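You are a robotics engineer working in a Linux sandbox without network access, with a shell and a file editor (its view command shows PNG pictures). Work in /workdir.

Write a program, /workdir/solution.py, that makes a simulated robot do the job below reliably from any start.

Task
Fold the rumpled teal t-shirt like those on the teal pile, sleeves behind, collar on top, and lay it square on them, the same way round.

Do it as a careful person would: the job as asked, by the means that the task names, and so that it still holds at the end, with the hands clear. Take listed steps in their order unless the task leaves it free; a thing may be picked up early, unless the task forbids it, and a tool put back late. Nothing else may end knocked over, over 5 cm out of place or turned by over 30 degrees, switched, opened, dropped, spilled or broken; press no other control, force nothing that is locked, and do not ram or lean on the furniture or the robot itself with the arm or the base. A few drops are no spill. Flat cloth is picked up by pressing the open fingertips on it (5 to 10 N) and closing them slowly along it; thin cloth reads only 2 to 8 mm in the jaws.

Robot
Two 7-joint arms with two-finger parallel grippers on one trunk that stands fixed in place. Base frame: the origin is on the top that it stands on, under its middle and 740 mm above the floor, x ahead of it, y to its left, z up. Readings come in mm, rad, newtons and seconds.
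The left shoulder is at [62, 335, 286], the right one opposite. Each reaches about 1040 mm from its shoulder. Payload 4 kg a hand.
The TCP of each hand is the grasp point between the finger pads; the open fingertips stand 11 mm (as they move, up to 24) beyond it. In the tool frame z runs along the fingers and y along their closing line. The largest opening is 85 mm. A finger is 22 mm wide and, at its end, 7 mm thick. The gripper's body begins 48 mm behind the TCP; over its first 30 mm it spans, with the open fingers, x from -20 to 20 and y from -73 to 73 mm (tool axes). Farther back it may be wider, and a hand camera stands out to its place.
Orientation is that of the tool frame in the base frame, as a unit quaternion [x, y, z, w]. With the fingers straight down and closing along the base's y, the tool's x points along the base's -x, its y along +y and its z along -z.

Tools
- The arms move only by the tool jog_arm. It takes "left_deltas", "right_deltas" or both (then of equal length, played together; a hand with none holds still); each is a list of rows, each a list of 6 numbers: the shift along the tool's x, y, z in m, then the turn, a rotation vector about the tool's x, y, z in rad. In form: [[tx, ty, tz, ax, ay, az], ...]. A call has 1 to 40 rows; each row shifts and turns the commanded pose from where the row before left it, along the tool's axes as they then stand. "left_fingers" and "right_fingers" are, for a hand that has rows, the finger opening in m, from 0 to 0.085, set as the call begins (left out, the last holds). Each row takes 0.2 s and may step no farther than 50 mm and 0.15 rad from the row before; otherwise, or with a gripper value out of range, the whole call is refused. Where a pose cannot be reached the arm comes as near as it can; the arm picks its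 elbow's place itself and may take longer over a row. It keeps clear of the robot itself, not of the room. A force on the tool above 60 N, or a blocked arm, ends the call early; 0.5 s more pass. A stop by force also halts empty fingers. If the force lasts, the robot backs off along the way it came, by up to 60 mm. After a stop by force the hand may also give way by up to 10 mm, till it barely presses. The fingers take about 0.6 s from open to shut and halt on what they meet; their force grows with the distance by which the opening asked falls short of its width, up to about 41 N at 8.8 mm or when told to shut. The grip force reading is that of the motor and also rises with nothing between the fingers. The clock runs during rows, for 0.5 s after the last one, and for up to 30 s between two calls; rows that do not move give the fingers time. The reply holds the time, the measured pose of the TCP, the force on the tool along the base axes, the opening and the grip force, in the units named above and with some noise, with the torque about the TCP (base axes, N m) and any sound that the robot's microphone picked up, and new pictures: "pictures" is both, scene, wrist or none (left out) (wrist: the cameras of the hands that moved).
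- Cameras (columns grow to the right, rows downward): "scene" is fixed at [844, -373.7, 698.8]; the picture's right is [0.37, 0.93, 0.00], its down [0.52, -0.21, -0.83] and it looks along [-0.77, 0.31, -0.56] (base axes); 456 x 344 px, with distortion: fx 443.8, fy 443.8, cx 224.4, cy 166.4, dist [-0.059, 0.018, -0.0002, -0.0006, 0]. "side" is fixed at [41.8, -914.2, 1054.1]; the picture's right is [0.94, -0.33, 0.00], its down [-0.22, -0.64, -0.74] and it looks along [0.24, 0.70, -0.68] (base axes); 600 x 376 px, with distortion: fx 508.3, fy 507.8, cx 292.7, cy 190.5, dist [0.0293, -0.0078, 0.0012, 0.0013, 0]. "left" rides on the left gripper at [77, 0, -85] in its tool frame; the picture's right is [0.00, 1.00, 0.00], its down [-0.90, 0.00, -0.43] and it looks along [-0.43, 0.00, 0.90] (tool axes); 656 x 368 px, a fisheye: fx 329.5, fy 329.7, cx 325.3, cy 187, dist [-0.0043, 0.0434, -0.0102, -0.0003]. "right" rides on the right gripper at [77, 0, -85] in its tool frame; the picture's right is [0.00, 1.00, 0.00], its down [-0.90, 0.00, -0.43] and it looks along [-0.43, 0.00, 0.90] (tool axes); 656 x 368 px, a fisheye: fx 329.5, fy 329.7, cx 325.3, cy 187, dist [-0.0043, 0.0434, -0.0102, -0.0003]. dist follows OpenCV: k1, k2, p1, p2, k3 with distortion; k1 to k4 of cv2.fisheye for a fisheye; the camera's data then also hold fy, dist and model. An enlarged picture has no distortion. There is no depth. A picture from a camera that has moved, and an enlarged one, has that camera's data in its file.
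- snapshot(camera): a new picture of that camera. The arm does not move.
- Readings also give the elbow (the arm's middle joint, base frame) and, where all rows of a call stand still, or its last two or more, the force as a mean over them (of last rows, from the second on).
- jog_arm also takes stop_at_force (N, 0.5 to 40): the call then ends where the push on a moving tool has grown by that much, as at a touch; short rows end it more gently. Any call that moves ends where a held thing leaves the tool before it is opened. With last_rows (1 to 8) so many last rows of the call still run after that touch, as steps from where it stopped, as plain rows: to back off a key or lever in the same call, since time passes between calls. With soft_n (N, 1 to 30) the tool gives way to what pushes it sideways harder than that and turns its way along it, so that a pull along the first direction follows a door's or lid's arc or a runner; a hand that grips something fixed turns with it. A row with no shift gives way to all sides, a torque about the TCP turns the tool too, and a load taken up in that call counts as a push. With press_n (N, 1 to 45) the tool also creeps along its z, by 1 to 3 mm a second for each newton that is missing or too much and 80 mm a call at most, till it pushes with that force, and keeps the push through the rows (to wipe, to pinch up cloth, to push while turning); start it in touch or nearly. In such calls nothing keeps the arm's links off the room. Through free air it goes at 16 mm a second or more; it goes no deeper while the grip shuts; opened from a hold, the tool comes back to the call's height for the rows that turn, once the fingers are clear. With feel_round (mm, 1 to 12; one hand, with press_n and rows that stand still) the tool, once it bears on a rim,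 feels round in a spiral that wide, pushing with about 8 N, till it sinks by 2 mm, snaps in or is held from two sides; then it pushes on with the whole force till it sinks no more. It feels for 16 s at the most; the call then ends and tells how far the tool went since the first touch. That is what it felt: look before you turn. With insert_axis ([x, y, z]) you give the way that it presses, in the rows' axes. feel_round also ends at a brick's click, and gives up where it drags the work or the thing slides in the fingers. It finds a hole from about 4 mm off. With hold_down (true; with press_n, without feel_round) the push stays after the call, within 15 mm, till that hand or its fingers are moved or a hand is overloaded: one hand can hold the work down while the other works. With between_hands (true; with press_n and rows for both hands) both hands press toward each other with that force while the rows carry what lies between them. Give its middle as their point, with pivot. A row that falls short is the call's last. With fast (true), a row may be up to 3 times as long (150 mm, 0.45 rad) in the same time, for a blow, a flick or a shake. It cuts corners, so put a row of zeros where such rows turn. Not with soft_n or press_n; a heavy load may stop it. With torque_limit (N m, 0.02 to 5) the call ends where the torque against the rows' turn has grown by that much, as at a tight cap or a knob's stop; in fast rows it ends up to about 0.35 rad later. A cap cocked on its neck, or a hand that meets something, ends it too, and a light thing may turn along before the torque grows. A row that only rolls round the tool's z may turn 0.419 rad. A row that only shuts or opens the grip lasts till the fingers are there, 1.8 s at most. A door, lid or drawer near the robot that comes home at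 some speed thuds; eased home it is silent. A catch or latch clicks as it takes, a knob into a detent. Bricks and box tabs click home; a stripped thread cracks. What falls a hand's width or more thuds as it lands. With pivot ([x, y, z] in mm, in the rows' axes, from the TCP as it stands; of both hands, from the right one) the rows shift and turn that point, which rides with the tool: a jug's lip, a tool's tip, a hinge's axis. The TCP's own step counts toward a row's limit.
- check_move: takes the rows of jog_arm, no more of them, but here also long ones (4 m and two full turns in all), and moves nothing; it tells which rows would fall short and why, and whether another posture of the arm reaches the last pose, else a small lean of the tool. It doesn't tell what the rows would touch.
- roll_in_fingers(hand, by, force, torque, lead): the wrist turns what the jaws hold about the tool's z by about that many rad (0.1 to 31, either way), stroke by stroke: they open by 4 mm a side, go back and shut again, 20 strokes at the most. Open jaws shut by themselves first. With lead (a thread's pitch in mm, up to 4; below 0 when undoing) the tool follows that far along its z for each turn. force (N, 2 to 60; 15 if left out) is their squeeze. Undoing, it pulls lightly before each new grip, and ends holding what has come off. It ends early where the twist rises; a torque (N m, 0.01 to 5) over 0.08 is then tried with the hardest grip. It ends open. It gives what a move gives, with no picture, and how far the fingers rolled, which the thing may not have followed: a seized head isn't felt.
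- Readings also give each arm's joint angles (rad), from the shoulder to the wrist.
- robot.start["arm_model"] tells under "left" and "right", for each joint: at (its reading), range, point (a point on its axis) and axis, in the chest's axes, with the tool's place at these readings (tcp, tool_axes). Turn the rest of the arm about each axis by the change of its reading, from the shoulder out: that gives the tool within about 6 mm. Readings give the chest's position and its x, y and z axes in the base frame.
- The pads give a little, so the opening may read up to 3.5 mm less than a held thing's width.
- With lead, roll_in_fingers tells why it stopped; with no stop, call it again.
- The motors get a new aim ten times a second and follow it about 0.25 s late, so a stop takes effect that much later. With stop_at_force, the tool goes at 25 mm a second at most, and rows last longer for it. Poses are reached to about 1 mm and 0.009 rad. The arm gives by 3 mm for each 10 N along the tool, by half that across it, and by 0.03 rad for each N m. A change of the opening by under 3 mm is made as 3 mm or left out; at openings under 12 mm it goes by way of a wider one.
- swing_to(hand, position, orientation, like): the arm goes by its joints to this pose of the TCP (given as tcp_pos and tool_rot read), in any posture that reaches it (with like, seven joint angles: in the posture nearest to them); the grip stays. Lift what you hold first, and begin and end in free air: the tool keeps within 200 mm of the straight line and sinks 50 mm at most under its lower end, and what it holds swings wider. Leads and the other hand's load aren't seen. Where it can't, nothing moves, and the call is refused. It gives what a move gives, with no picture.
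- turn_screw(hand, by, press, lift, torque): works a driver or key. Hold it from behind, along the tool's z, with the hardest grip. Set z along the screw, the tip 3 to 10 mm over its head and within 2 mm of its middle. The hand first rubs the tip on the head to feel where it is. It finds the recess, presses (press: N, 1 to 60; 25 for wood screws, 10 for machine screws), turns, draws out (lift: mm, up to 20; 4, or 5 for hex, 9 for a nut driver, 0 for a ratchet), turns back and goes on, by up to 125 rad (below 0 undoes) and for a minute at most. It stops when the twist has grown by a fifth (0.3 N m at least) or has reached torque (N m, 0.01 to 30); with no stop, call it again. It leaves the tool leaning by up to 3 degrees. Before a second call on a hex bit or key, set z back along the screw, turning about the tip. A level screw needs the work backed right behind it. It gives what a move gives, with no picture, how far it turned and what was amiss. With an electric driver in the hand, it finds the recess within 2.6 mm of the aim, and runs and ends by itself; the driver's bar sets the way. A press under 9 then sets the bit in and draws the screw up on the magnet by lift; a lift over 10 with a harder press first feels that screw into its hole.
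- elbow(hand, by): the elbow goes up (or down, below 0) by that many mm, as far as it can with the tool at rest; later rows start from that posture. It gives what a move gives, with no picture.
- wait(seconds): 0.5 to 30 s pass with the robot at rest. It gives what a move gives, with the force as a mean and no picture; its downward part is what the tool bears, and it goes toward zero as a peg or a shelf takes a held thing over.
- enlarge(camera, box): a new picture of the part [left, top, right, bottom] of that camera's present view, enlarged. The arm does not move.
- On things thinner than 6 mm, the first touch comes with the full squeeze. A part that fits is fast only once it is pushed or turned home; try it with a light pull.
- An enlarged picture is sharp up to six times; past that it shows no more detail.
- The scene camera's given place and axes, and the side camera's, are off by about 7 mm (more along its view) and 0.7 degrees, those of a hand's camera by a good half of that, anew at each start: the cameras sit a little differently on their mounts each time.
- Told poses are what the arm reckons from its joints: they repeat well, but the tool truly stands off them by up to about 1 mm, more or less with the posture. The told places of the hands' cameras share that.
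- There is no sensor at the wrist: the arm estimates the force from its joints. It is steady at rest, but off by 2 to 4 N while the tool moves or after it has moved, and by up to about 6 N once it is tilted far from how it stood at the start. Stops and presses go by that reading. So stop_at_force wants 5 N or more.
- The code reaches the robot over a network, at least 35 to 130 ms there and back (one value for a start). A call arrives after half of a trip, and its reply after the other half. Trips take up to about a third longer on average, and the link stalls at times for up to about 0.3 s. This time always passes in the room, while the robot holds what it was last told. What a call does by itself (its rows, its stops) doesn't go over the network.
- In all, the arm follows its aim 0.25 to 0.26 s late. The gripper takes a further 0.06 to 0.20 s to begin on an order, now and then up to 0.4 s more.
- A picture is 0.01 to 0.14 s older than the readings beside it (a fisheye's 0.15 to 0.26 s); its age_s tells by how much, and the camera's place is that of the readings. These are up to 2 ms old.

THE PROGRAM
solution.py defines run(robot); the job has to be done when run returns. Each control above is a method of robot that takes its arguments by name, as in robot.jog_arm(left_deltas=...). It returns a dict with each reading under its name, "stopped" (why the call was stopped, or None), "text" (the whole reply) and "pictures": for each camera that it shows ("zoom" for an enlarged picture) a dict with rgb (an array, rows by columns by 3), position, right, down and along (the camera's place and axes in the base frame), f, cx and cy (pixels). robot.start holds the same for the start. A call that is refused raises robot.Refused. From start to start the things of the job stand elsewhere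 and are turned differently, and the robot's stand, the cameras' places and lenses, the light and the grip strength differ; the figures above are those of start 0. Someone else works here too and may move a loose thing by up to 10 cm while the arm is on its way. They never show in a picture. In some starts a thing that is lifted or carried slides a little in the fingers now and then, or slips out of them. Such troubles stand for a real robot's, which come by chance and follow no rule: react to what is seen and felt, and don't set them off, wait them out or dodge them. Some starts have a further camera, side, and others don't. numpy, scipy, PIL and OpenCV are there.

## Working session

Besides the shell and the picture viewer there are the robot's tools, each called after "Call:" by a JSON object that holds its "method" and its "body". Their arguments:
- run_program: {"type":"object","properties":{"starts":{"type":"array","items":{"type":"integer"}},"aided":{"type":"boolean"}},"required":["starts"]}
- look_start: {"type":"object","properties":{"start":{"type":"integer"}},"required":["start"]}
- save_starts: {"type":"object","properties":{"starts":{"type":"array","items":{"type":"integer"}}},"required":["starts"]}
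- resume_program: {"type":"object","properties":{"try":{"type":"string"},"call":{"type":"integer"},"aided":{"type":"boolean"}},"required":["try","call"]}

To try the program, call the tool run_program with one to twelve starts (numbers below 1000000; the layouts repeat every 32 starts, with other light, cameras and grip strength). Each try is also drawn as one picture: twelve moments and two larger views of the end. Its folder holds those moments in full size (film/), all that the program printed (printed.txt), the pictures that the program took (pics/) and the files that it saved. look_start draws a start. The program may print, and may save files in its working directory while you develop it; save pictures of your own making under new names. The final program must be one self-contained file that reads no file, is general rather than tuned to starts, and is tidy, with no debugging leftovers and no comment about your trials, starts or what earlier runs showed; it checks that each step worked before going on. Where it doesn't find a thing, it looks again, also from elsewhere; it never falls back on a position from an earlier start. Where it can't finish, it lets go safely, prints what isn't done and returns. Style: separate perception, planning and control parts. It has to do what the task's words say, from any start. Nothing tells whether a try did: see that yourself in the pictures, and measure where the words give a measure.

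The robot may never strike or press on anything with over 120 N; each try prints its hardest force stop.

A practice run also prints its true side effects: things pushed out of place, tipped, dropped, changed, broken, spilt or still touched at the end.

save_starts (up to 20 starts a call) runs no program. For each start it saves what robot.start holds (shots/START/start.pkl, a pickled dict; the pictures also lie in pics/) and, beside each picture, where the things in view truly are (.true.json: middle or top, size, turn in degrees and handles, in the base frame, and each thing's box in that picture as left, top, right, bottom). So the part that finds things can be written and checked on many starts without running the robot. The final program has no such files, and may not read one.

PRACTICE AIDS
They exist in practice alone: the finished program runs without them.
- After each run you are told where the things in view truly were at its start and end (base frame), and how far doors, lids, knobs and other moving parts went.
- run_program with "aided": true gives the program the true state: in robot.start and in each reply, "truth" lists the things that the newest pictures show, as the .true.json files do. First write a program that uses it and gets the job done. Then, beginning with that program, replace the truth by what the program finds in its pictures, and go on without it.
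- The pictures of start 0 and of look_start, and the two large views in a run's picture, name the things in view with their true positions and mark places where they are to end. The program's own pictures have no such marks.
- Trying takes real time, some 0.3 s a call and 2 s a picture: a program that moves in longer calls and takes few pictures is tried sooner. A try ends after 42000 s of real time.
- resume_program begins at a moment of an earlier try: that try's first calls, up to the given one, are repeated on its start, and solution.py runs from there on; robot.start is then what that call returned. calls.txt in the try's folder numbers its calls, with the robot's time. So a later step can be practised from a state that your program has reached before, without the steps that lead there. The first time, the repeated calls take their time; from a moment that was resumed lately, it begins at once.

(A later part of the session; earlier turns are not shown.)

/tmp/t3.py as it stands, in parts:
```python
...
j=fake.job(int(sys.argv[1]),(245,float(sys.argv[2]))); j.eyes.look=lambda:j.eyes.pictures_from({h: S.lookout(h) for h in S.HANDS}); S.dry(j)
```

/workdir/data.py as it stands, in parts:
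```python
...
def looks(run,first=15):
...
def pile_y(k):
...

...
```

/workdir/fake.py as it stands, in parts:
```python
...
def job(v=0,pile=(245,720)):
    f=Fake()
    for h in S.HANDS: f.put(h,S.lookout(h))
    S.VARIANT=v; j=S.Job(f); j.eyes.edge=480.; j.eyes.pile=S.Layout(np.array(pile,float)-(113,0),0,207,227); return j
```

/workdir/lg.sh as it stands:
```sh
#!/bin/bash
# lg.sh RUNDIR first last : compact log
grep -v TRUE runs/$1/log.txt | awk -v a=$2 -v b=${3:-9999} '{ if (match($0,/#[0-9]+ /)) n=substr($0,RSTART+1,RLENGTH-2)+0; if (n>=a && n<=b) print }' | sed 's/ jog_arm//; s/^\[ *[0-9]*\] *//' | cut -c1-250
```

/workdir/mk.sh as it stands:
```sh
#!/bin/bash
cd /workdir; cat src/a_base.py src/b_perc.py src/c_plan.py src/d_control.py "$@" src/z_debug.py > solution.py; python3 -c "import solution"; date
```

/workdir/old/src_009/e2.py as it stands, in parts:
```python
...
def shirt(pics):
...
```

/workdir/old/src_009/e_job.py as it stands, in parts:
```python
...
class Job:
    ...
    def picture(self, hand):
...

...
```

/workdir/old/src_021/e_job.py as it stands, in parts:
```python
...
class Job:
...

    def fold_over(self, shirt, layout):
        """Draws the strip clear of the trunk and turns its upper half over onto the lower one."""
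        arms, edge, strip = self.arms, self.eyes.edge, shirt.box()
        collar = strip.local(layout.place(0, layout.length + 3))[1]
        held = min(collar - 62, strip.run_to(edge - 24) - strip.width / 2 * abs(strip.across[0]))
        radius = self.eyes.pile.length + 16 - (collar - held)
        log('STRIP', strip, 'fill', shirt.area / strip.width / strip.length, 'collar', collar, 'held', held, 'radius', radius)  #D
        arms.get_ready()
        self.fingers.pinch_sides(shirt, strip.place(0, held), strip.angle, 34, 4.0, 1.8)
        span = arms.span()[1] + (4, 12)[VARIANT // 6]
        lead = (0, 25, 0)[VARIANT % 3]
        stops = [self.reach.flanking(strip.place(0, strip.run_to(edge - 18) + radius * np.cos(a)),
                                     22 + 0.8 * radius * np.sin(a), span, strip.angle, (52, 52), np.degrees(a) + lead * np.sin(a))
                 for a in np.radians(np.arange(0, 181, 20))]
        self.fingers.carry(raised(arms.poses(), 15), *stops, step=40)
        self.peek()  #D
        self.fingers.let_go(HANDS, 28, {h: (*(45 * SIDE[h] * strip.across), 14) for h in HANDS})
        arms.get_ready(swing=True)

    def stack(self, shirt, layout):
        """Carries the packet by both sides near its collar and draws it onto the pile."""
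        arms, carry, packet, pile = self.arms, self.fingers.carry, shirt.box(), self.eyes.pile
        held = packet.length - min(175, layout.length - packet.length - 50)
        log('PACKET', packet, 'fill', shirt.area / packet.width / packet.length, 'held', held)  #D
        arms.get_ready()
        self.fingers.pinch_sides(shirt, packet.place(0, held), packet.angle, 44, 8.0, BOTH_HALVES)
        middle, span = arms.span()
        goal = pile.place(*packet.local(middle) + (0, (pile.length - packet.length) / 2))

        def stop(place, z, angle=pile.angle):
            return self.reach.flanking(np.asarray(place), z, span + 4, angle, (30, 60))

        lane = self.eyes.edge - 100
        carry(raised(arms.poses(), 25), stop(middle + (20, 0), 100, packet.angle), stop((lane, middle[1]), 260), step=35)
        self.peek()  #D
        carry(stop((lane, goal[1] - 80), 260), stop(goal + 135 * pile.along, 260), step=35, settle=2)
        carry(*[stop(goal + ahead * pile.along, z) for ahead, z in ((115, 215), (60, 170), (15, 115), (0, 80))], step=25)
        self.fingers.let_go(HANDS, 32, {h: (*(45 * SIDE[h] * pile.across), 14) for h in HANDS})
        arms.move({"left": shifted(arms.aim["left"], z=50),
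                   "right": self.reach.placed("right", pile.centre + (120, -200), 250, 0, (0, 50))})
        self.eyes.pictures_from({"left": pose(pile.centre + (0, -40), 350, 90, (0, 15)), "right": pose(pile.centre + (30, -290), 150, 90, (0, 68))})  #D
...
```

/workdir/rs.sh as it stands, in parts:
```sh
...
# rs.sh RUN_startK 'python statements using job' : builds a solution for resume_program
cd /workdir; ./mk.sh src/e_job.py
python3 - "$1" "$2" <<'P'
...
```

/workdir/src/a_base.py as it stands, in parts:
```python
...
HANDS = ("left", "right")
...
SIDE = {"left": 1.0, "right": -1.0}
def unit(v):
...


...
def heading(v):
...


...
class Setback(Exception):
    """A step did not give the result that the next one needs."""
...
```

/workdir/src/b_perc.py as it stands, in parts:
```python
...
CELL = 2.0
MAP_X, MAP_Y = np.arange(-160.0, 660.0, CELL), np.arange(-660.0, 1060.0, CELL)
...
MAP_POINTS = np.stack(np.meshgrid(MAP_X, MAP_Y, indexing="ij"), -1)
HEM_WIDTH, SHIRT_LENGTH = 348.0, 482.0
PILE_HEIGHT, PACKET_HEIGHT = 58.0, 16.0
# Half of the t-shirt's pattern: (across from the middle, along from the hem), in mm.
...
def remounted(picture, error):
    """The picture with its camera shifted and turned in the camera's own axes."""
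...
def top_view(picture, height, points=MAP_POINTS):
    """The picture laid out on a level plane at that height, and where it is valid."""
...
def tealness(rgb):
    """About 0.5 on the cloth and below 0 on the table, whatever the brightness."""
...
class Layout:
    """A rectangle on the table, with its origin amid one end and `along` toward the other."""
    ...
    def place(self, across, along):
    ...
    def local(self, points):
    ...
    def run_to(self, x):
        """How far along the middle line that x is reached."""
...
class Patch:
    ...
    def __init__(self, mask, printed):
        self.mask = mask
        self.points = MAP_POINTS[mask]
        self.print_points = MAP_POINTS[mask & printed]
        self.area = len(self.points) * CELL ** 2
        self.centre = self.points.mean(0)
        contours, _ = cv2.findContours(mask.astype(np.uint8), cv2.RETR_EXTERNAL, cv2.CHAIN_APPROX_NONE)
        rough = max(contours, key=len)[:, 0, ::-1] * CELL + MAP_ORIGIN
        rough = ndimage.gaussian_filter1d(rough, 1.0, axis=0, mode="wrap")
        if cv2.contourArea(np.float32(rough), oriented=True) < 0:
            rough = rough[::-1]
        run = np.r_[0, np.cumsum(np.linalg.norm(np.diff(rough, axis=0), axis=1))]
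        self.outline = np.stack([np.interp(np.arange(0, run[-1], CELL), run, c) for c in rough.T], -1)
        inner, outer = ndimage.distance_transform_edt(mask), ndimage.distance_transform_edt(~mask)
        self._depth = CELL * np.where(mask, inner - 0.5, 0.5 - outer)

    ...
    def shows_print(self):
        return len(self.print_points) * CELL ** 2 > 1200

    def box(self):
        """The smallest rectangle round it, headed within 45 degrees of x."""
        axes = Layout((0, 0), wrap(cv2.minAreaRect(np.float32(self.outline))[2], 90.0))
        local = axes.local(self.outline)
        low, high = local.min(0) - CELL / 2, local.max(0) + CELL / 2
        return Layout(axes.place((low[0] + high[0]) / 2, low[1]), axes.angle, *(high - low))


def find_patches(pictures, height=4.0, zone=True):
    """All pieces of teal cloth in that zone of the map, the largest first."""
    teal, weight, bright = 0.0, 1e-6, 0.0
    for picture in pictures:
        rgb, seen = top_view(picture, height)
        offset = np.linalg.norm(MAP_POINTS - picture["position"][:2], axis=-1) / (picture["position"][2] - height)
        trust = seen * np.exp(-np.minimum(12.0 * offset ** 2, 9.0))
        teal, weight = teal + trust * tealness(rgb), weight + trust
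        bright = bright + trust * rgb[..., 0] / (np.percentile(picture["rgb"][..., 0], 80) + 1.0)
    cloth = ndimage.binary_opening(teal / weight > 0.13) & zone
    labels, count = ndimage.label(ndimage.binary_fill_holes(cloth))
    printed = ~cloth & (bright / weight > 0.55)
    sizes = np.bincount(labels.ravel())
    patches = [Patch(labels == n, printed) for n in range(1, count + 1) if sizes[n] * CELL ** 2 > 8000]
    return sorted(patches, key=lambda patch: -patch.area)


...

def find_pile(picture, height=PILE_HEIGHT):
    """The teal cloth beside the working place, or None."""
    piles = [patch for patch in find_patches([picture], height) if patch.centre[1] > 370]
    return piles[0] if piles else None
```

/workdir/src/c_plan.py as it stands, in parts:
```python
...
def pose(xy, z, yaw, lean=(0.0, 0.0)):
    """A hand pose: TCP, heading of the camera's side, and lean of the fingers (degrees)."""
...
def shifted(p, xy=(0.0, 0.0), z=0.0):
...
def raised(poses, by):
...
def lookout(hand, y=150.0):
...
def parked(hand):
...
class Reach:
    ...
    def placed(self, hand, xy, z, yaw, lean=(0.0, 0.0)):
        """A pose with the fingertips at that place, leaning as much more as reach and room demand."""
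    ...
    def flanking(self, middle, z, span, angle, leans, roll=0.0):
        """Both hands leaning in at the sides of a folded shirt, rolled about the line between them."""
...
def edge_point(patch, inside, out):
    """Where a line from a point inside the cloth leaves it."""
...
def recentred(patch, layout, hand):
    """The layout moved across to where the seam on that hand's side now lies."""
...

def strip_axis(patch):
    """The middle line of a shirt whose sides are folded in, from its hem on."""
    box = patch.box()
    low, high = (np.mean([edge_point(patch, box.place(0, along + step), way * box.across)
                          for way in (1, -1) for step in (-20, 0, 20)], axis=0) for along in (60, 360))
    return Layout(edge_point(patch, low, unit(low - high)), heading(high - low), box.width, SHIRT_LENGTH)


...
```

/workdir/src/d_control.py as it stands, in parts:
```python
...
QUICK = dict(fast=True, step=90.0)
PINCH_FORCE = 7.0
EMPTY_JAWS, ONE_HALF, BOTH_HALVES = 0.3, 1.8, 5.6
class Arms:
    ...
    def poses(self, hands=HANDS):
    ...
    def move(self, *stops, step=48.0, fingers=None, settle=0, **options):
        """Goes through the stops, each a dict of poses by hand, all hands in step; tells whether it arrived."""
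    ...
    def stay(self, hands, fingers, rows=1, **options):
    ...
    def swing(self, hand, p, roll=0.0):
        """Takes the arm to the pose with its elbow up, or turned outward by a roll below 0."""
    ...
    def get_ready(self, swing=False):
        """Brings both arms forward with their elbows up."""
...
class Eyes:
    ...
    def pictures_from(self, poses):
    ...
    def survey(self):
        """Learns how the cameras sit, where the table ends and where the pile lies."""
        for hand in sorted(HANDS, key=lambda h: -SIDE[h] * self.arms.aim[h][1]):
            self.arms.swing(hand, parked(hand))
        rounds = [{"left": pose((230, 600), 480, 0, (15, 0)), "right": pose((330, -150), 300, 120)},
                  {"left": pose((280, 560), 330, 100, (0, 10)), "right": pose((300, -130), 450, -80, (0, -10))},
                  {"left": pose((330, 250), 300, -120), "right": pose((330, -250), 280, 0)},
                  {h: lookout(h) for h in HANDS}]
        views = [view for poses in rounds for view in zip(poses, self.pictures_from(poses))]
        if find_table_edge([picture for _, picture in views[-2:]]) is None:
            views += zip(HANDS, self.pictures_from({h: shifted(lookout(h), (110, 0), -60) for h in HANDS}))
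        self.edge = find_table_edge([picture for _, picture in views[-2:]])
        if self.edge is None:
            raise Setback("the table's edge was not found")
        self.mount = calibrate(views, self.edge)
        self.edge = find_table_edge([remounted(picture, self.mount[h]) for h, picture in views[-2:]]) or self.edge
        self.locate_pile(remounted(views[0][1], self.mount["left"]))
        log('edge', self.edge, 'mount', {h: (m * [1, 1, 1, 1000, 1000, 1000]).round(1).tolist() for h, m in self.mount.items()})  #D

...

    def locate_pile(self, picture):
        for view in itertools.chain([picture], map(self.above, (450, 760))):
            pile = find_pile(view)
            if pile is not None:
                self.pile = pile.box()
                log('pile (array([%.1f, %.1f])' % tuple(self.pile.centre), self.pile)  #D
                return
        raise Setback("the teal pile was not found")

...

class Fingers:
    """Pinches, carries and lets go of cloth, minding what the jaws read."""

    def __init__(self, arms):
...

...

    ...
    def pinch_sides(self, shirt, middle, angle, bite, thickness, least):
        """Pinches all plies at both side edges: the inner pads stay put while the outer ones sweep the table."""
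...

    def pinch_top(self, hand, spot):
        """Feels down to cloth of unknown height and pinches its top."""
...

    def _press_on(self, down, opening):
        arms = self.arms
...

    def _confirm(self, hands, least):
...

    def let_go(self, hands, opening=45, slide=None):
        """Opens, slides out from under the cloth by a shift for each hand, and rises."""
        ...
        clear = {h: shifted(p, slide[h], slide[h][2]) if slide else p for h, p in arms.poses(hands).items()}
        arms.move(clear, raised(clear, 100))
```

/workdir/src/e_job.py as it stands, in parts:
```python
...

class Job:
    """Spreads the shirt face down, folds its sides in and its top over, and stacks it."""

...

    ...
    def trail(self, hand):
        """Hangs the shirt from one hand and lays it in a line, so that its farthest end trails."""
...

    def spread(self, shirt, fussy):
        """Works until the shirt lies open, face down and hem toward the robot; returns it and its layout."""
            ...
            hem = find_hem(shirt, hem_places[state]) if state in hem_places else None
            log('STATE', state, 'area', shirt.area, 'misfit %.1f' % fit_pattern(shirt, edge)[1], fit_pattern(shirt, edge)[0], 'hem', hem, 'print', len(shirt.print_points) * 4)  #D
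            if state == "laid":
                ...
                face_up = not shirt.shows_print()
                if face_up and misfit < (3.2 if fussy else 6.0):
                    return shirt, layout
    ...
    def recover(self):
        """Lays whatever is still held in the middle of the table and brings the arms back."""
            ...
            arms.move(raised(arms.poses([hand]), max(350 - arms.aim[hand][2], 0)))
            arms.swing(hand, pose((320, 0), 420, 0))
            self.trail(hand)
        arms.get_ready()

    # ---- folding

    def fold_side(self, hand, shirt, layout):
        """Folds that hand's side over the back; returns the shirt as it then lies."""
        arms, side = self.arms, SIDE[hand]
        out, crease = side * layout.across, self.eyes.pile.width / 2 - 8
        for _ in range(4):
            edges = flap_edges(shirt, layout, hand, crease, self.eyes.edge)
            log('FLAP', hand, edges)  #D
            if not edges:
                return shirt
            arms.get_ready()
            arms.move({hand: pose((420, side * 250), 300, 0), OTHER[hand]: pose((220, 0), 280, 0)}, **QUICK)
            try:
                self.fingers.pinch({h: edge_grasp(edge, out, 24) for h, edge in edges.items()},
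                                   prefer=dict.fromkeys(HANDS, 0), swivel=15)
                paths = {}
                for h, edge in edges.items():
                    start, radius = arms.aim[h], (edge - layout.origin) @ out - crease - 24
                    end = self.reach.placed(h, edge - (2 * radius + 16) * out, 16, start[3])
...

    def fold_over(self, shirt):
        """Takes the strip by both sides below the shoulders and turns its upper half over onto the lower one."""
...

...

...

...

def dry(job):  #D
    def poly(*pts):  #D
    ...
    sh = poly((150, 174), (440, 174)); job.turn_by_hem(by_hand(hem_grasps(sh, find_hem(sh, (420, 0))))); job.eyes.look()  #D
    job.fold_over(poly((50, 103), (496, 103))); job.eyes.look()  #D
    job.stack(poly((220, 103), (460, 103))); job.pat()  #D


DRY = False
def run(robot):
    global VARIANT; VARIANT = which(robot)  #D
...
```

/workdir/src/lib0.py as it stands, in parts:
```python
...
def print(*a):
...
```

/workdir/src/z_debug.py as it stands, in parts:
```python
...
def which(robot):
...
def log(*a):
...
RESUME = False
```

View /workdir/v/a.jpg

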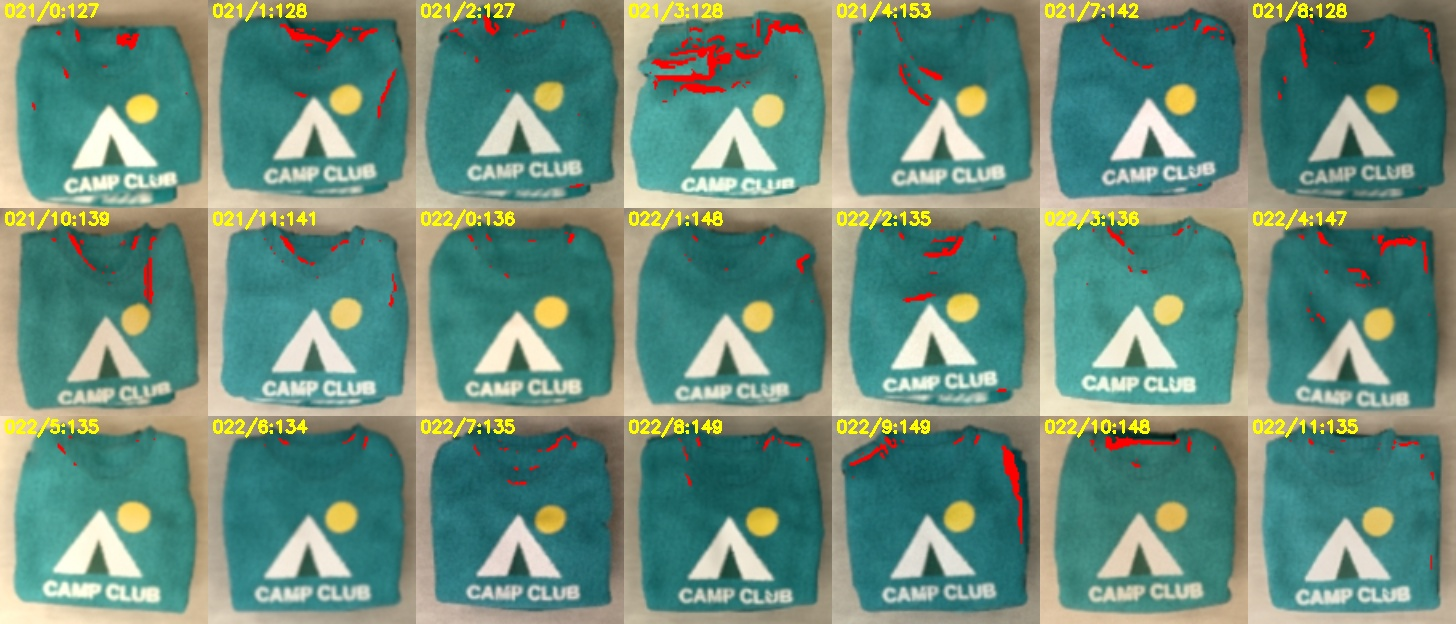

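```bash
cd /workdir && python3 - <<'E'
def sub(f,a,b,n=1):
    s=open(f).read(); assert s.count(a)>=1,(f,a); open(f,'w').write(s.replace(a,b) if n==0 else s.replace(a,b,n))
B='src/b_perc.py'
sub(B,'''        bright = bright + trust * rgb[..., 0] / (np.percentile(picture["rgb"][..., 0], 80) + 1.0)
''','''        bright = bright + trust * (rgb / (np.percentile(picture["rgb"], 80, axis=(0, 1)) + 1.0)).min(-1)
''')
sub(B,'''        self.print_points = MAP_POINTS[mask & printed]
''','''        self.printed = mask & printed
''')
sub(B,'''        return len(self.print_points) * CELL ** 2 > 1200
''','''        return self.printed.sum() * CELL ** 2 > 1000

    def emblem(self):
        """The middle of the largest white part of the print, or None."""
        if not self.shows_print():
            return None
        labels, _ = ndimage.label(self.printed)
        return MAP_POINTS[labels == np.bincount(labels[self.printed]).argmax()].mean(0)
''')
sub('src/e_job.py',"len(shirt.print_points) * 4","shirt.printed.sum() * 4")
E
./mk.sh src/e_job.py; python3 - <<'E'
import sys; sys.path.insert(0,'/workdir')
from data import *
from scipy import ndimage
import itertools
np.set_printoptions(precision=1,suppress=True)
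for k,G in itertools.groupby(looks('021,022',0),lambda l:l[0].split(':')[0]):
    L=list(G); ps=[p for n,P,t,T in L for p in P if p['position'][1]>400 and p['position'][2]>500]
    a,b=ps[0],ps[1]; out=[]
    A,B=S.find_pile(a,58),S.find_pile(b,58)
    ea,eb=A.emblem(),B.emblem()
    ra,rb=((e-p['position'][:2])/(p['position'][2]-58) for e,p in((ea,a),(eb,b)))
    dz=(ea-eb)@(ra-rb)/((ra-rb)@(ra-rb))
    F=S.find_pile(ps[-1],82); lab,_=ndimage.label(F.printed); l2,_=ndimage.label(B.printed)
    print(k,'base %.0f z %.1f'%(b['position'][1]-a['position'][1],58+dz),'pile emblem',B.box().local(eb),np.sort(np.bincount(l2[B.printed]))[::-1][:2]*4,'final',B.box().local(F.emblem()),np.sort(np.bincount(lab[F.printed]))[::-1][:2]*4)
E
```

```text
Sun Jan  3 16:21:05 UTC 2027
021/0 base 17 z -31.2 pile emblem [ -8.3 161.8] [5056    4] final [  9.3 147.8] [4056  408]
021/1 base -80 z 68.7 pile emblem [ -6.4 159.7] [5248    4] final [ -1.6 150.1] [3860 1072]
021/2 base 117 z 48.4 pile emblem [ -9.9 163.5] [4616  188] final [  0.2 140.4] [3924 1032]
021/3 base 20 z 6.3 pile emblem [ -3.2 156.3] [5700    0] final [  9.6 162.2] [3884 1344]
021/4 base 18 z -0.1 pile emblem [ -7.5 161.2] [5056    0] final [  8.3 157.6] [3820 1076]
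021/5 base 17 z 51.9 pile emblem [-12.5 168.5] [4412  728] final [-12.  167.7] [4012  660]
021/6 base 19 z 58.0 pile emblem [ -8.2 162.6] [4760    4] final [ -8.8 162.9] [4248   64]
021/7 base 119 z 59.9 pile emblem [-14.4 167.7] [4236  288] final [ 13.7 151.8] [3792 1052]
021/8 base 66 z 59.1 pile emblem [-11.8 167.8] [4040  316] final [ -5.4 144.4] [3980  968]
021/9 base 117 z 63.4 pile emblem [-13.1 168.3] [4008  284] final [-12.9 167.6] [3692  276]
021/10 base -78 z 66.9 pile emblem [ -1.8 156.5] [6024    0] final [  7.  162.6] [3864  912]
021/11 base 20 z -35.9 pile emblem [ -2.4 156.1] [5684    0] final [  0.3 152.6] [3924 1284]
022/0 base 18 z -18.2 pile emblem [ -8.  161.5] [5056   12] final [ -2.6 155.9] [4160 1152]
022/1 base -80 z 63.0 pile emblem [ -6.7 161.1] [4976    0] final [ -7.3 161.3] [4080 1128]
022/2 base 116 z 69.3 pile emblem [-13.1 166.9] [4076  452] final [-10.4 146.5] [3964  980]
022/3 base 18 z -2.5 pile emblem [ -3.5 156. ] [5716    0] final [-15.7 159.9] [3860 1092]
022/4 base 22 z 7.5 pile emblem [ -7.8 162.2] [4868   12] final [ -3.4 171.4] [3724  872]
022/5 base 19 z -31.3 pile emblem [ -6.4 160.8] [5364  156] final [ -7.5 156.9] [4480 1288]
022/6 base 21 z -4.8 pile emblem [ -7.9 161.6] [4928    4] final [-11.2 155.4] [4152 1172]
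022/7 base 118 z 58.4 pile emblem [-12.5 168.7] [4208  308] final [ -1.7 156.9] [3800 1032]
022/8 base 66 z 55.1 pile emblem [-12.2 167.9] [4000  320] final [  0.1 157.8] [3860  940]
022/9 base 116 z 62.8 pile emblem [-12.9 168.5] [4032  372] final [-24.3 153.8] [3748 1000]
022/10 base -79 z 67.4 pile emblem [ -1.7 156.7] [5996    0] final [-10.1 159. ] [4116 1208]
022/11 base 19 z -4.7 pile emblem [ -3.7 156.2] [5712    0] final [-12.3 160.5] [4044 1096]
```

```bash
cd /workdir && cat >> src/b_perc.py <<'E'

def print_height(pictures, centre):
    """The height at which two views of the print round that place agree best."""
    points = MAP_POINTS[np.abs(MAP_X - centre[0] - 30) < 60][:, np.abs(MAP_Y - centre[1]) < 75]

    def likeness(height):
        return np.corrcoef([top_view(picture, height, points)[0][..., 0].ravel() for picture in pictures])[0, 1]

    return max(np.arange(0.0, 160.0), key=likeness)

E
./mk.sh src/e_job.py; python3 - <<'E'
import sys; sys.path.insert(0,'/workdir')
from data import *
import itertools
for k,G in itertools.groupby(looks('018,021,022',0),lambda l:l[0].split(':')[0]):
    L=list(G); ps=[p for n,P,t,T in L for p in P if p['position'][1]>400]
    hi=[p for p in ps if p['position'][2]>500]
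    if len(hi)<2: continue
    c=(245,pile_y(k))
    print(k,'base %.0f'%(hi[1]['position'][1]-hi[0]['position'][1]),S.print_height(hi[:2],c),'survey',S.print_height(ps[:2],c),end=' | ')
E
```

```text
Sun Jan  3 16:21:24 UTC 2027
021/0 base 17 50.0 survey 61.0 | 021/1 base -80 56.0 survey 64.0 | 021/2 base 117 60.0 survey 71.0 | 021/3 base 20 44.0 survey 65.0 | 021/4 base 18 52.0 survey 73.0 | 021/5 base 17 53.0 survey 78.0 | 021/6 base 19 55.0 survey 63.0 | 021/7 base 119 58.0 survey 8.0 | 021/8 base 66 56.0 survey 68.0 | 021/9 base 117 61.0 survey 69.0 | 021/10 base -78 56.0 survey 64.0 | 021/11 base 20 52.0 survey 63.0 | 022/0 base 18 49.0 survey 55.0 | 022/1 base -80 57.0 survey 64.0 | 022/2 base 116 58.0 survey 64.0 | 022/3 base 18 52.0 survey 64.0 | 022/4 base 22 53.0 survey 71.0 | 022/5 base 19 49.0 survey 74.0 | 022/6 base 21 48.0 survey 54.0 | 022/7 base 118 56.0 survey 54.0 | 022/8 base 66 53.0 survey 59.0 | 022/9 base 116 60.0 survey 72.0 | 022/10 base -79 56.0 survey 65.0 | 022/11 base 19 52.0 survey 58.0 | 
```

```bash
cd /workdir && for k in 0 1 2 3 4 5 6 7 8 9 10 11; do grep -B6 UNPATTED runs/022_start$k/log.txt | grep -E "w3[12]" | head -1 | sed 's/^.*t=[0-9.]* //' | cut -c1-170; done; ./lg.sh 022_start7 124 131 | cut -c1-190
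```

```text
| l [189,703,98] F[-2,0,-1] w31.6 q[-104,61,-56,83,31,86,45] e[-34,685,492] | r [185,523,89] F[-2,-2,3] w32.8 q[63,69,-34,71,-22,-16,-36] e[246,16,436] 
| l [194,582,98] F[-1,1,4] w31.6 q[-113,72,-83,107,45,85,16] e[-106,691,424] | r [188,430,93] F[1,0,3] w32.3 q[58,61,-28,92,6,-25,-69] e[260,-24,493] 
| l [193,793,100] F[-1,2,2] w31.5 q[-94,64,-42,59,25,95,59] e[27,705,475] | r [190,629,92] F[-1,-1,1] w31.5 q[76,79,-13,34,-13,8,-62] e[163,70,365] 
| l [193,704,100] F[-1,3,-1] w32.0 q[-103,61,-56,82,30,85,46] e[-30,683,497] | r [190,521,92] F[-4,-5,3] w32.0 q[61,70,-36,71,-23,-17,-32] e[256,12,433] 
| l [194,695,100] F[1,0,-1] w31.6 q[-104,61,-59,84,32,86,44] e[-35,684,492] | r [186,531,93] F[0,-1,4] w32.0 q[65,69,-30,69,-21,-15,-41] e[230,22,441] 
| l [197,698,98] F[0,0,-2] w31.7 q[-101,59,-52,84,28,84,48] e[-18,680,507] | r [187,534,93] F[1,1,2] w31.9 q[66,69,-28,69,-17,-14,-46] e[225,24,442] 
| l [196,700,92] F[-2,1,1] w31.5 q[-98,57,-45,82,23,83,53] e[3,677,517] | r [192,522,88] F[-4,0,2] w31.9 q[64,69,-29,72,-12,-17,-49] e[237,19,442] 
| l [201,813,90] F[0,0,-1] w31.6 q[-93,69,-48,51,31,100,59] e[34,722,438] | r [188,620,88] F[-1,0,1] w32.4 q[77,78,-12,40,-12,3,-63] e[160,69,377] 
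| l [198,750,92] F[0,0,1] w32.3 q[-96,61,-43,70,24,89,56] e[17,694,493] | r [187,568,87] F[1,4,1] w32.8 q[70,72,-23,59,-18,-9,-50] e[199,44,420] 
| l [198,794,90] F[-2,-4,2] w32.5 q[-91,64,-37,58,21,95,63] e[45,708,471] | r [189,627,88] F[-2,0,4] w31.9 q[77,79,-11,37,-14,5,-63] e[156,71,369] 
| l [195,587,92] F[0,0,1] w32.1 q[-113,72,-82,106,46,85,16] e[-104,694,420] | r [190,429,86] F[2,-1,4] w32.8 q[56,62,-29,92,11,-26,-72] e[272,-25,483] 
| l [196,705,92] F[1,0,3] w32.0 q[-96,55,-39,82,19,81,57] e[17,672,528] | r [184,520,87] F[-1,1,2] w32.6 q[63,69,-32,73,-14,-18,-45] e[242,17,439] 
#124 t=253.1 | r [244,500,168] F[0,2,-2] w85.2 q[58,60,-29,72,10,-4,19] e[259,-27,500] 
#125 swing_to t=258.1 | l [280,806,200] F[0,0,0] w84.8 q[-88,65,-63,45,35,109,136] e[62,709,468] | r [244,500,168] F[0,1,-2] w85.2 q[58,60,-29,72,10,-5,19] e[259,-27,500] 
#126 t=263.9 | l [211,808,152] F[0,0,-1] w70.0 q[-95,68,-62,51,37,107,140] e[16,716,448] | r [209,624,137] F[0,2,-2] w70.3 q[71,77,-26,34,13,13,16] e[196,56,385] 
#127 t=265.4 | l [211,807,201] F[0,0,0] w70.0 q[-95,64,-63,49,35,110,140] e[16,702,477] | r [244,500,168] F[-1,1,-2] w70.3 q[58,60,-28,73,14,-5,16] e[257,-27,501] 
#128 swing_to t=270.3 | l [230,719,479] F[1,-2,-1] w70.0 q[-110,20,-55,60,4,100,59] e[4,457,683] | r [243,500,168] F[-1,1,-2] w70.3 q[58,60,-28,73,14,-5,16] e[257,-27,501] 
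#129 t=272.1 | l [230,719,479] F[1,-2,-1] w84.8 q[-110,20,-55,60,4,100,59] e[4,457,683] | r [273,390,127] F[0,1,-1] w85.2 q[35,72,-47,99,23,-38,35] e[390,-108,422] 
```

```bash
cd /workdir && cp -r src old/src_022 && python3 - <<'E'
def sub(f,a,b,n=1):
    s=open(f).read(); assert s.count(a)>=1,(f,a); open(f,'w').write(s.replace(a,b) if n==0 else s.replace(a,b,n))
def cut(f,a,b,new):
    s=open(f).read(); i=s.index(a); j=s.index(b,i) if b else len(s); open(f,'w').write(s[:i]+new+s[j:])
P,C,J,B='src/c_plan.py','src/d_control.py','src/e_job.py','src/b_perc.py'
sub(B,"PILE_HEIGHT, PACKET_HEIGHT = 58.0, 16.0","FLAT_HEIGHT, PACKET_HEIGHT = 4.0, 16.0")
sub(B,"def find_patches(pictures, height=4.0, zone=True):","def find_patches(pictures, height, zone=True):")
sub(B,'''        return Layout(axes.place((low[0] + high[0]) / 2, low[1]), axes.angle, *(high - low))
''','''        return Layout(axes.place((low[0] + high[0]) / 2, low[1]), axes.angle, *(high - low))

    def fill(self):
        """How much of its rectangle it covers."""
        box = self.box()
        return self.area / (box.width * box.length)
''')
cut(B,"def find_pile(",None,'''def find_pile(picture, height=50.0):
    """The teal cloth beside the working place, or None."""
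    piles = [patch for patch in find_patches([picture], height) if patch.centre[1] > 370]
    return piles[0] if piles else None


def print_height(pictures, centre):
    """The height at which two views of the print round that place agree best."""
    points = MAP_POINTS[np.abs(MAP_X - centre[0] - 30) < 60][:, np.abs(MAP_Y - centre[1]) < 75]

    def likeness(height):
        return np.corrcoef([top_view(picture, height, points)[0][..., 0].ravel() for picture in pictures])[0, 1]

    return max(np.arange(0.0, 200.0), key=likeness)


def crease_area(picture, patch, height):
    """The area of sharp shadows on the plain cloth, away from its outline and its print."""
    rgb, _ = top_view(picture, height)
    near_print = ndimage.binary_dilation(ndimage.binary_closing(patch.printed, iterations=12), iterations=5)
    plain = ndimage.binary_erosion(patch.mask & (tealness(rgb) > 0.2), iterations=4) & ~near_print
    slope = ndimage.gaussian_gradient_magnitude(np.log(rgb[..., 1:].sum(-1) + 10.0), 1.0)
    return np.count_nonzero(plain & (slope > 0.05)) * CELL ** 2


class Pile(Layout):
    """The rectangle of a pile, with the height, outline and creases of its top."""

    def __init__(self, patch, height, creases):
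        box = patch.box()
        super().__init__(box.origin, box.angle, box.width, box.length)
        self.patch, self.height, self.creases = patch, height, creases

''')
sub(P,'''def strip_axis(patch):
    """The middle line of a shirt whose sides are folded in, from its hem on."""''','''def strip_axis(patch, layout):
    """The middle line, from hem to collar, of a shirt of that layout once its sides are folded in."""''')
sub(P,'''    return Layout(edge_point(patch, low, unit(low - high)), heading(high - low), box.width, SHIRT_LENGTH)
''','''    hem = edge_point(patch, low, unit(low - high))
    length = np.clip(layout.length + 2 - layout.local(hem)[1], SHIRT_LENGTH - 30, SHIRT_LENGTH + 4)
    return Layout(hem, heading(high - low), box.width, length)
''')
open(P,'a').write('''
def check_strip(shirt, pile, slack):
    box = shirt.box()
    if abs(box.width - pile.width + 18) > 24 * slack or 1 - shirt.fill() > 0.15 * slack or box.length < 380:
        raise Setback("its sides are not folded in straight")


def check_packet(shirt, pile, slack):
    box = shirt.box()
    if max(abs(box.width - pile.width), abs(box.length - pile.length - 8)) > 20 * slack:
        raise Setback("it is not folded to the size of those on the pile")
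    if 1 - shirt.fill() > 0.16 * slack:
        raise Setback("it is not folded square")
    check_print(shirt, box, pile, slack)


def check_print(shirt, box, pile, slack):
    """The print has to lie in that rectangle as it does on the pile."""
    seen, wanted = shirt.emblem(), pile.patch.emblem()
    if seen is None or wanted is None or (np.abs(box.local(seen) - pile.local(wanted)) > (20 * slack, 28 * slack)).any():
        raise Setback("its front is not on top as on the pile")


def check_stacked(top, pile, slack):
    """Compares the pile's top after stacking with the one before."""
    local = pile.local(top.patch.outline) - (0, pile.length / 2)
    beyond = np.array([local.max(0), -local.min(0)]) - (pile.width / 2, pile.length / 2)
    log('beyond', beyond.ravel(), 'height', top.height, pile.height, 'creases', top.creases, pile.creases, 'emblem', pile.local(top.patch.emblem()) - pile.local(pile.patch.emblem()) if top.patch.emblem() is not None else None)  #D
    if top.height < pile.height + 6:
        raise Setback("it does not lie on the pile")
    if beyond.max() > 19 * slack or beyond.sum(0).max() > 22 * slack:
        raise Setback("it stands out beyond the pile")
    if top.creases > pile.creases + 1000 * slack ** 2:
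        raise Setback("it does not lie smooth")
    check_print(top.patch, pile, pile, slack)

''')
sub(C,'''        self.locate_pile(remounted(views[0][1], self.mount["left"]))
''','''        self.pile = self.view_pile()
''')
cut(C,"    def locate_pile","class Fingers",'''    def view_pile(self):
        """The pile as it now is, seen from above and from aside."""
        for y in (600 if self.pile is None else self.pile.centre[1], 450, 760):
            rough = find_pile(self.above(y))
            if rough is not None:
                aside, above = (self.above(rough.centre[1] - shift) for shift in (130, 0))
                height = print_height((aside, above), rough.centre)
                patch = find_pile(above, height) or rough
                pile = Pile(patch, height, crease_area(above, patch, height))
                if self.pile is None: log('pile (array([%.1f, %.1f])' % tuple(pile.centre), pile, height)  #D
                return pile
        raise Setback("the teal pile was not found")

    def look(self, height=FLAT_HEIGHT):
        """The shirt on the table beside the pile."""
        zone = MAP_Y < self.pile.centre[1] - self.pile.width / 2 - 25
        for y in (150, 450):
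            patches = find_patches(self.pictures_from({h: lookout(h, y) for h in HANDS}), height, zone)
            if patches:
                return patches[0]
        raise Setback("it is not to be seen on the table")


''')
cut(C,"    def pinch_top","    def _press_on",'''    def pinch_top(self, hand, spot, height):
        """Feels down to cloth that lies at about that height and pinches its top."""
        arms = self.arms
        arms.move({hand: pose(spot, height + 160, 0)}, {hand: pose(spot, height + 60, 0)}, fingers=50)
        arms.move({hand: pose(spot, height - 30, 0)}, step=10, stop_at_force=6.0)
        arms.stay([hand], 50, 3, press_n=PINCH_FORCE)
        arms.stay([hand], 0, press_n=PINCH_FORCE)
        self._confirm([hand], EMPTY_JAWS)

''')
sub(J,'''class Job:''','''ATTEMPTS, PATIENCE_S = 4, 1200.0
STRICT, LENIENT = 1.0, 1.6


class Job:''')
sub(J,"def spread(self, shirt, fussy):","def spread(self, shirt, slack):")
sub(J,"misfit < (3.2 if fussy else 6.0)","misfit < 3.2 * slack")
sub(J,'''            arms.swing(hand, pose((320, 0), 420, 0))
            self.trail(hand)
        arms.get_ready()
''','''            arms.swing(hand, pose((320, 0), 420, 0))
            try:
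                self.trail(hand)
            except Setback:
                self.fingers.let_go([hand])
        arms.get_ready()

    def clear_pile(self):
        """Takes the shirt back to the table if it lies on the pile."""
        eyes = self.eyes
        for _ in range(3):
            top = eyes.view_pile()
            log('CLEAR', top, top.height)  #D
            if top.height < eyes.pile.height + 6 and top.patch.area < 1.15 * eyes.pile.patch.area:
                eyes.pile = top
                return
            self.arms.move({"right": lookout("right", 560)}, **QUICK)
            try:
                self.fingers.pinch_top("left", top.patch.centre - 50 * top.along, top.height)
                self.trail("left")
            except Setback:
                self.recover()
''')
sub(J,"self.eyes.pile.width / 2 - 8","self.eyes.pile.width / 2 - 15")
cut(J,"    def fold_over","def dry(job)",'''    def fold_over(self, shirt, layout):
        """Takes the strip by both sides below the shoulders and turns its upper half over onto the lower one."""
        arms, strip = self.arms, strip_axis(shirt, layout)
        brink = strip.run_to(self.eyes.edge - 14)
        held = min(strip.length - 62, brink - strip.width / 2 * abs(strip.across[0]))
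        radius = held - strip.length / 2 + 2
        log('STRIP', shirt.box(), 'fill', shirt.fill(), 'held', held, 'radius', radius, strip)  #D
        arms.get_ready()
        self.fingers.pinch_sides(shirt, strip.place(0, held), strip.angle, 34, 4.0, ONE_HALF)
        span = arms.span()[1] + 6
        lead = (12, 20, 28)[VARIANT % 3]

        def stop(a, lean=52):
            return self.reach.flanking(strip.place(0, brink + radius * np.cos(a)), 22 + 0.8 * radius * np.sin(a),
                                       span, strip.angle, (lean, lean), np.degrees(a) + lead * np.sin(a))

        self.fingers.carry(raised(arms.poses(), 15), *map(stop, np.radians(np.arange(0, 181, 20))), step=40)
        if VARIANT // 3 % 2:
            self.fingers.carry(stop(np.pi, 32))
            self.fingers.let_go(HANDS, 24, {h: (*(30 * SIDE[h] * strip.across), 25) for h in HANDS})
        else:
            self.fingers.let_go(HANDS, 28, {h: (*(45 * SIDE[h] * strip.across), 14) for h in HANDS})
        arms.get_ready(swing=True)

    # ---- stacking

    def stack(self, shirt):
        """Carries the packet by both sides near its collar and draws it onto the pile."""
        arms, carry, packet, pile = self.arms, self.fingers.carry, shirt.box(), self.eyes.pile
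        arms.get_ready()
        self.fingers.pinch_sides(shirt, packet.place(0, packet.length - 175), packet.angle, 44, 8.0, BOTH_HALVES)
        middle, span = arms.span()
        goal = pile.place(*packet.local(middle) + (-3, 1 + (pile.length - packet.length) / 2))

        def stop(place, over, angle=pile.angle - 1.5, spread=(4, -4)[VARIANT // 6]):
            return self.reach.flanking(np.asarray(place), pile.height + over, span + spread, angle, PILE_LEANS)

        lane = self.eyes.edge - 100
        carry(raised(arms.poses(), 25), stop(middle + (20, 0), 100 - pile.height, packet.angle),
              stop((lane, middle[1]), 203), step=35)
        carry(stop((lane, goal[1] - 80), 203), stop(goal + 135 * pile.along, 203), step=35, settle=2)
        way = ((125, 158), (75, 108), (38, 58), (22, 31))
        carry(*[stop(goal + ahead * pile.along, over) for ahead, over in way], stop(goal, 24, spread=(14, 2)[VARIANT // 6]), step=25)
        self.fingers.let_go(HANDS, 27, {h: (*(45 * SIDE[h] * pile.across), 14) for h in HANDS}, rise=50)

    def pat(self):
        """Pats the two sides of the stacked shirt flat and draws the hands back."""
        arms, pile = self.arms, self.eyes.pile

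        def stop(along, over, span=pile.width - 60):
            return self.reach.flanking(pile.place(0, along), pile.height + over, span, pile.angle, PILE_LEANS, 90)

        arms.move(stop(150, 90, pile.width + 40), fingers=70)
        arms.move(*[stop(along, over) for along in (150, 115, 80) for over in (68, 23, 17, 17, 68)], step=25)
        arms.move({"left": shifted(arms.aim["left"], z=60),
                   "right": self.reach.placed("right", pile.centre + (60, -220), pile.height + 140, 45, (0, 55))})
        arms.move({"right": self.reach.placed("right", (400, 0), 300, 0, (0, 30))}, **QUICK)
        arms.swing("right", parked("right"))

    # ---- the whole job

    def insist(self, step, shirt, height):
        """Repeats a step, with a fresh look, for as long as only its pinch misses."""
        while True:
            try:
                return step(shirt)
            except Miss:
                shirt = self.eyes.look(height)

    def fold_and_stack(self, slack):
        eyes = self.eyes
        shirt, layout = self.spread(eyes.look(), slack)
        shirt = self.fold_side("left", shirt, layout)
        shirt = self.fold_side("right", shirt, recentred(shirt, layout, "right"))
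        check_strip(shirt, eyes.pile, slack)
        self.insist(lambda strip: self.fold_over(strip, layout), shirt, FLAT_HEIGHT)
        eyes.pile = eyes.view_pile()
        shirt = eyes.look(PACKET_HEIGHT)
        log('PACKET', shirt.box(), 'fill', shirt.fill(), 'held', shirt.emblem() is not None and shirt.box().local(shirt.emblem()))  #D
        check_packet(shirt, eyes.pile, slack)
        self.insist(self.stack, shirt, PACKET_HEIGHT)
        self.pat()
        top = eyes.view_pile()
        log('FINAL', top, 'fill', top.patch.fill(), 'off', top.centre - eyes.pile.centre)  #D
        check_stacked(top, eyes.pile, slack)

    def work(self):
        """Starts afresh after a setback; the last attempt is judged less strictly."""
        self.eyes.survey()
        for attempt in range(ATTEMPTS):
            last = attempt == ATTEMPTS - 1 or self.arms.state["time_s"] > PATIENCE_S
            try:
                if attempt:
                    self.recover()
                    self.clear_pile()
                return self.fold_and_stack(LENIENT if last else STRICT)
            except Setback as setback:
                log('SETBACK', setback)  #D
                if last:
                    raise


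''')
cut(J,"DRY = False\ndef run",None,'''DRY = False  #D
def run(robot):
    global VARIANT; VARIANT = which(robot)  #D
    job = Job(robot)
    if RESUME: return resumed(job)  #D
    try:
        job.work()
    except Setback as setback:
        job.recover()
        print(f"Not done: the teal t-shirt does not lie neatly folded on its pile ({setback}).")
''')
sub(J,"job.fold_over(poly((50, 103), (496, 103)))","job.fold_over(poly((50, 92), (496, 92)), lay)")
sub(J,"job.stack(poly((220, 103), (460, 103))); job.pat()","job.stack(poly((220, 98), (460, 98))); job.pat(); job.eyes.above(job.eyes.pile.centre[1]); job.eyes.above(job.eyes.pile.centre[1] - 130); job.eyes.above(job.eyes.pile.centre[1]); job.recover(); job.arms.move({'right': lookout('right', 560)}, **QUICK); job.fingers.pinch_top('left', job.eyes.pile.centre - (50, 0), 78); job.trail('left')")
sub(J,"STRICT, LENIENT = 1.0, 1.6\n","STRICT, LENIENT = 1.0, 1.6\nPILE_LEANS = (30, 60)\n")
sub(C,"def let_go(self, hands, opening=45, slide=None):","def let_go(self, hands, opening=45, slide=None, rise=100):")
sub(C,"arms.move(clear, raised(clear, 100))","arms.move(clear, raised(clear, rise))")
sub('fake.py',"0,207,227); return j","0,207,227); j.eyes.pile.height=57; return j")
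E
./mk.sh src/e_job.py; cp /tmp/t3.py t3.py; python3 t3.py 11 720 | tail -32 | cut -c1-200; python3 t3.py 1 520 | tail -24 | cut -c1-200
```

```text
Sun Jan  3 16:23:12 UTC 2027
32 rows 6 l [245. 150. 550.] q[ 35 -14 -17  75  10 103 -48] r [ 245. -150.  550.] q[ 35 -14 -17  75  10 103 -48] gap 181 pole 140 
33 rows 4 l [440. 200. 320.] q[ 25  13   8  89  -2  78 -17] r [ 440. -200.  320.] q[ 25  13   8  89  -2  78 -17] gap 205 pole 202 
34 rows 4 l [286.  85. 114.] q[ 40  19  -2 129 -10  28 -33] r [286. -85. 114.] q[ 40  19  -2 128 -10  28 -33] gap 61 pole 219 
35 rows 3 l [286.  85.  29.] q[ 37  33  -6 133 -14  10 -29] r [286. -85.  29.] q[ 37  33  -6 133 -14  10 -29] gap 61 pole 219 
36 rows 3 l [286.  85.  29.] q[ 37  33  -6 133 -14  10 -29] r [286. -85.  29.] q[ 37  33  -6 133 -14  10 -29] gap 61 pole 219 
37 rows 2 l [286.  79.  27.] q[ 32  34 -11 134 -15   6 -27] r [286. -79.  27.] q[ 32  34 -11 134 -15   6 -27] gap 52 pole 218 
38 rows 2 l [286.  73.  28.] q[ 20  36 -22 137 -15  -1 -23] r [286. -73.  28.] q[ 21  36 -22 137 -15  -1 -23] gap 53 pole 220 
39 rows 4 l [286.  72.  27.] q[  5  42 -34 139 -10  -7 -20] r [286. -72.  27.] q[  5  42 -34 139 -10  -7 -20] gap 59 pole 223 
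40 rows 12 l [382.  72. 281.] q[-32  19 -63 108 -13  49 -19] r [378. -81. 272.] q[-55  54 -87 125  -4  24 -14] gap 65 pole 226 
41 rows 24 l [326. 785. 282.] q[-83  51 -49  47  19 104  48] r [324. 634. 267.] q[ 66  75 -24  24 -18  16 -44] gap 105 pole 134 
42 rows 11 l [194. 792. 102.] q[-94  64 -44  59  26  96  58] r [190. 633.  93.] q[ 77  80 -10  32 -16  10 -61] gap 36 pole 74 
43 rows 1 l [194. 792. 102.] q[-94  64 -44  59  26  96  58] r [190. 633.  93.] q[ 77  80 -10  32 -16  10 -61] gap 36 pole 74 
44 rows 3 l [194. 837. 166.] q[-91  64 -44  42  26 108  63] r [190. 588. 157.] q[ 74  67 -14  52 -18   4 -57] gap 28 pole 93 
45 rows 13 l [281. 853. 169.] q[-84  70 -60  33  38 111 143] r [282. 576. 159.] q[ 59  73 -40  46  31  11  11] gap 38 pole 99 
46 rows 28 l [212. 805. 146.] q[-95  68 -61  51  36 107 140] r [212. 626. 137.] q[ 69  79 -36  33  33  15   4] gap 59 pole 116 
47 rows 7 l [212. 805. 206.] q[-95  64 -63  49  35 111 140] r [306. 481. 211.] q[ 51  58 -35  66  14  11 -25] gap 71 pole 130 
48 rows 6 r [400. -12. 321.] q[-15  19 -54  98 -11  54 -29] gap 162 pole 223 
49 rows 8 l [230. 720. 480.] q[-111   21  -57   60    5  100   58] gap 571 pole 254 
50 rows 4 l [230. 590. 480.] q[-140   -6  -58   79  -21  101   77] gap 534 pole 231 
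51 rows 4 l [230. 720. 480.] q[-115   24  -69   60   11  101   53] gap 570 pole 254 
52 rows 1 l [230. 720. 480.] q[-115   24  -69   60   11  101   53] r [ 400. -330.  450.] q[  0 -11   0  93   0  78   0] gap 571 pole 254 
53 rows 4 l [230. 720. 580.] q[-117   19  -71   47   10  104   55] r [ 400. -330.  550.] q[ 0 -7  0 71  0 96  0] gap 571 pole 254 
54 rows 6 l [440. 200. 320.] q[-22  22 -59  88  19  81 -38] r [ 440. -200.  320.] q[-22  22 -59  88  19  81 -38] gap 276 pole 173 
55 rows 6 r [ 245. -560.  550.] q[  7 -17  47  72   2 102  42] gap 339 pole 260 
56 rows 16 l [196. 720. 138.] q[-45  29  38 108 -23  50  93] gap 577 pole 261 
57 rows 9 l [196. 720.  48.] q[-50  39  30 113 -32  37 101] gap 577 pole 261 
58 rows 3 l [196. 720.  48.] q[-50  39  30 113 -32  37 101] gap 577 pole 261 
59 rows 1 l [196. 720.  48.] q[-50  39  30 113 -32  37 101] gap 577 pole 261 
60 rows 21 l [ 300. -290.  640.] q[ 59  31 -40  22  32  85 -15] gap 198 pole 142 
61 rows 15 l [300. 270.  45.] q[  1  28 -17 140  28  17 -13] gap 207 pole 148 
62 rows 1 l [300. 270.  45.] q[  1  28 -17 140  28  17 -13] gap 555 pole 262 
63 rows 4 l [300. 270. 145.] q[-18  12 -36 132  10  41   4] gap 550 pole 262 
39 rows 12 l [382.  76. 281.] q[-33  19 -63 109 -13  50 -18] r [378. -85. 272.] q[-56  54 -88 125  -3  24 -15] gap 65 pole 226 
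40 rows 18 l [329. 593. 281.] q[-87  40 -56  79   8  94  34] r [325. 432. 272.] q[ 44  49 -36  77 -19   5 -38] gap 117 pole 219 
41 rows 11 l [194. 598. 102.] q[-103   49  -49  104   21   69   46] r [190. 427.  93.] q[ 49  67 -45  93 -13 -27 -37] gap 86 pole 175 
42 rows 1 l [194. 598. 102.] q[-103   49  -49  104   21   69   46] r [190. 427.  93.] q[ 49  67 -45  93 -13 -27 -37] gap 86 pole 175 
43 rows 3 l [194. 643. 166.] q[-103   46  -51   92   18   83   49] r [190. 382. 157.] q[ 45  57 -47 102 -16 -27 -38] gap 53 pole 151 
44 rows 13 l [282. 655. 168.] q[-99  63 -76  83  34  92 114] r [282. 376. 159.] q[ 45  52 -29  97  29 -19   5] gap 62 pole 157 
45 rows 28 l [212. 605. 146.] q[-111   61  -77  100   34   85  113] r [212. 426. 137.] q[ 61  54 -19  93  18 -22   5] gap 67 pole 151 
46 rows 7 l [212. 605. 206.] q[-112   57  -82   95   29   92  114] r [306. 281. 211.] q[ 25  44 -47 106  14  -6 -19] gap 89 pole 174 
47 rows 4 r [400. -12. 321.] q[-21  22 -64  98  -4  53 -36] gap 218 pole 255 
48 rows 8 l [230. 520. 480.] q[-175   20 -136   86    4   96   40] gap 568 pole 244 
49 rows 4 l [230. 390. 480.] q[-175   28 -163   94    5   98   13] gap 568 pole 245 
50 rows 4 l [230. 520. 480.] q[-168   22 -134   86    7   96   35] gap 568 pole 248 
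51 rows 1 l [230. 520. 480.] q[-168   22 -134   86    7   96   35] r [ 400. -330.  450.] q[  0 -11   0  93   0  78   0] gap 568 pole 252 
52 rows 4 l [230. 520. 580.] q[-171   23 -145   72   11  102   31] r [ 400. -330.  550.] q[ 0 -7  0 71  0 96  0] gap 568 pole 249 
53 rows 6 l [440. 200. 320.] q[-22  22 -59  88  19  81 -38] r [ 440. -200.  320.] q[-22  22 -59  88  19  81 -38] gap 276 pole 173 
54 rows 6 r [ 245. -560.  550.] q[  7 -17  47  72   2 102  42] gap 339 pole 260 
55 rows 12 l [196. 520. 138.] q[-12   8  48 139 -10  36  68] gap 573 pole 248 
56 rows 9 l [196. 520.  48.] q[-31  29  31 140 -35  25  93] gap 578 pole 262 
57 rows 3 l [196. 520.  48.] q[-31  29  31 140 -35  25  93] gap 578 pole 262 
58 rows 1 l [196. 520.  48.] q[-31  29  31 140 -35  25  93] gap 578 pole 262 
59 rows 19 l [ 300. -290.  640.] q[ 64  29 -17  22  12  83 -12] gap 198 pole 130 
60 rows 15 l [300. 270.  45.] q[ 14  27   0 141   0  15  16] gap 207 pole 134 
61 rows 1 l [300. 270.  45.] q[ 14  27   0 141   0  15  16] gap 555 pole 262 
62 rows 4 l [300. 270. 145.] q[ 14   9   0 133   0  40  16] gap 550 pole 262 
```

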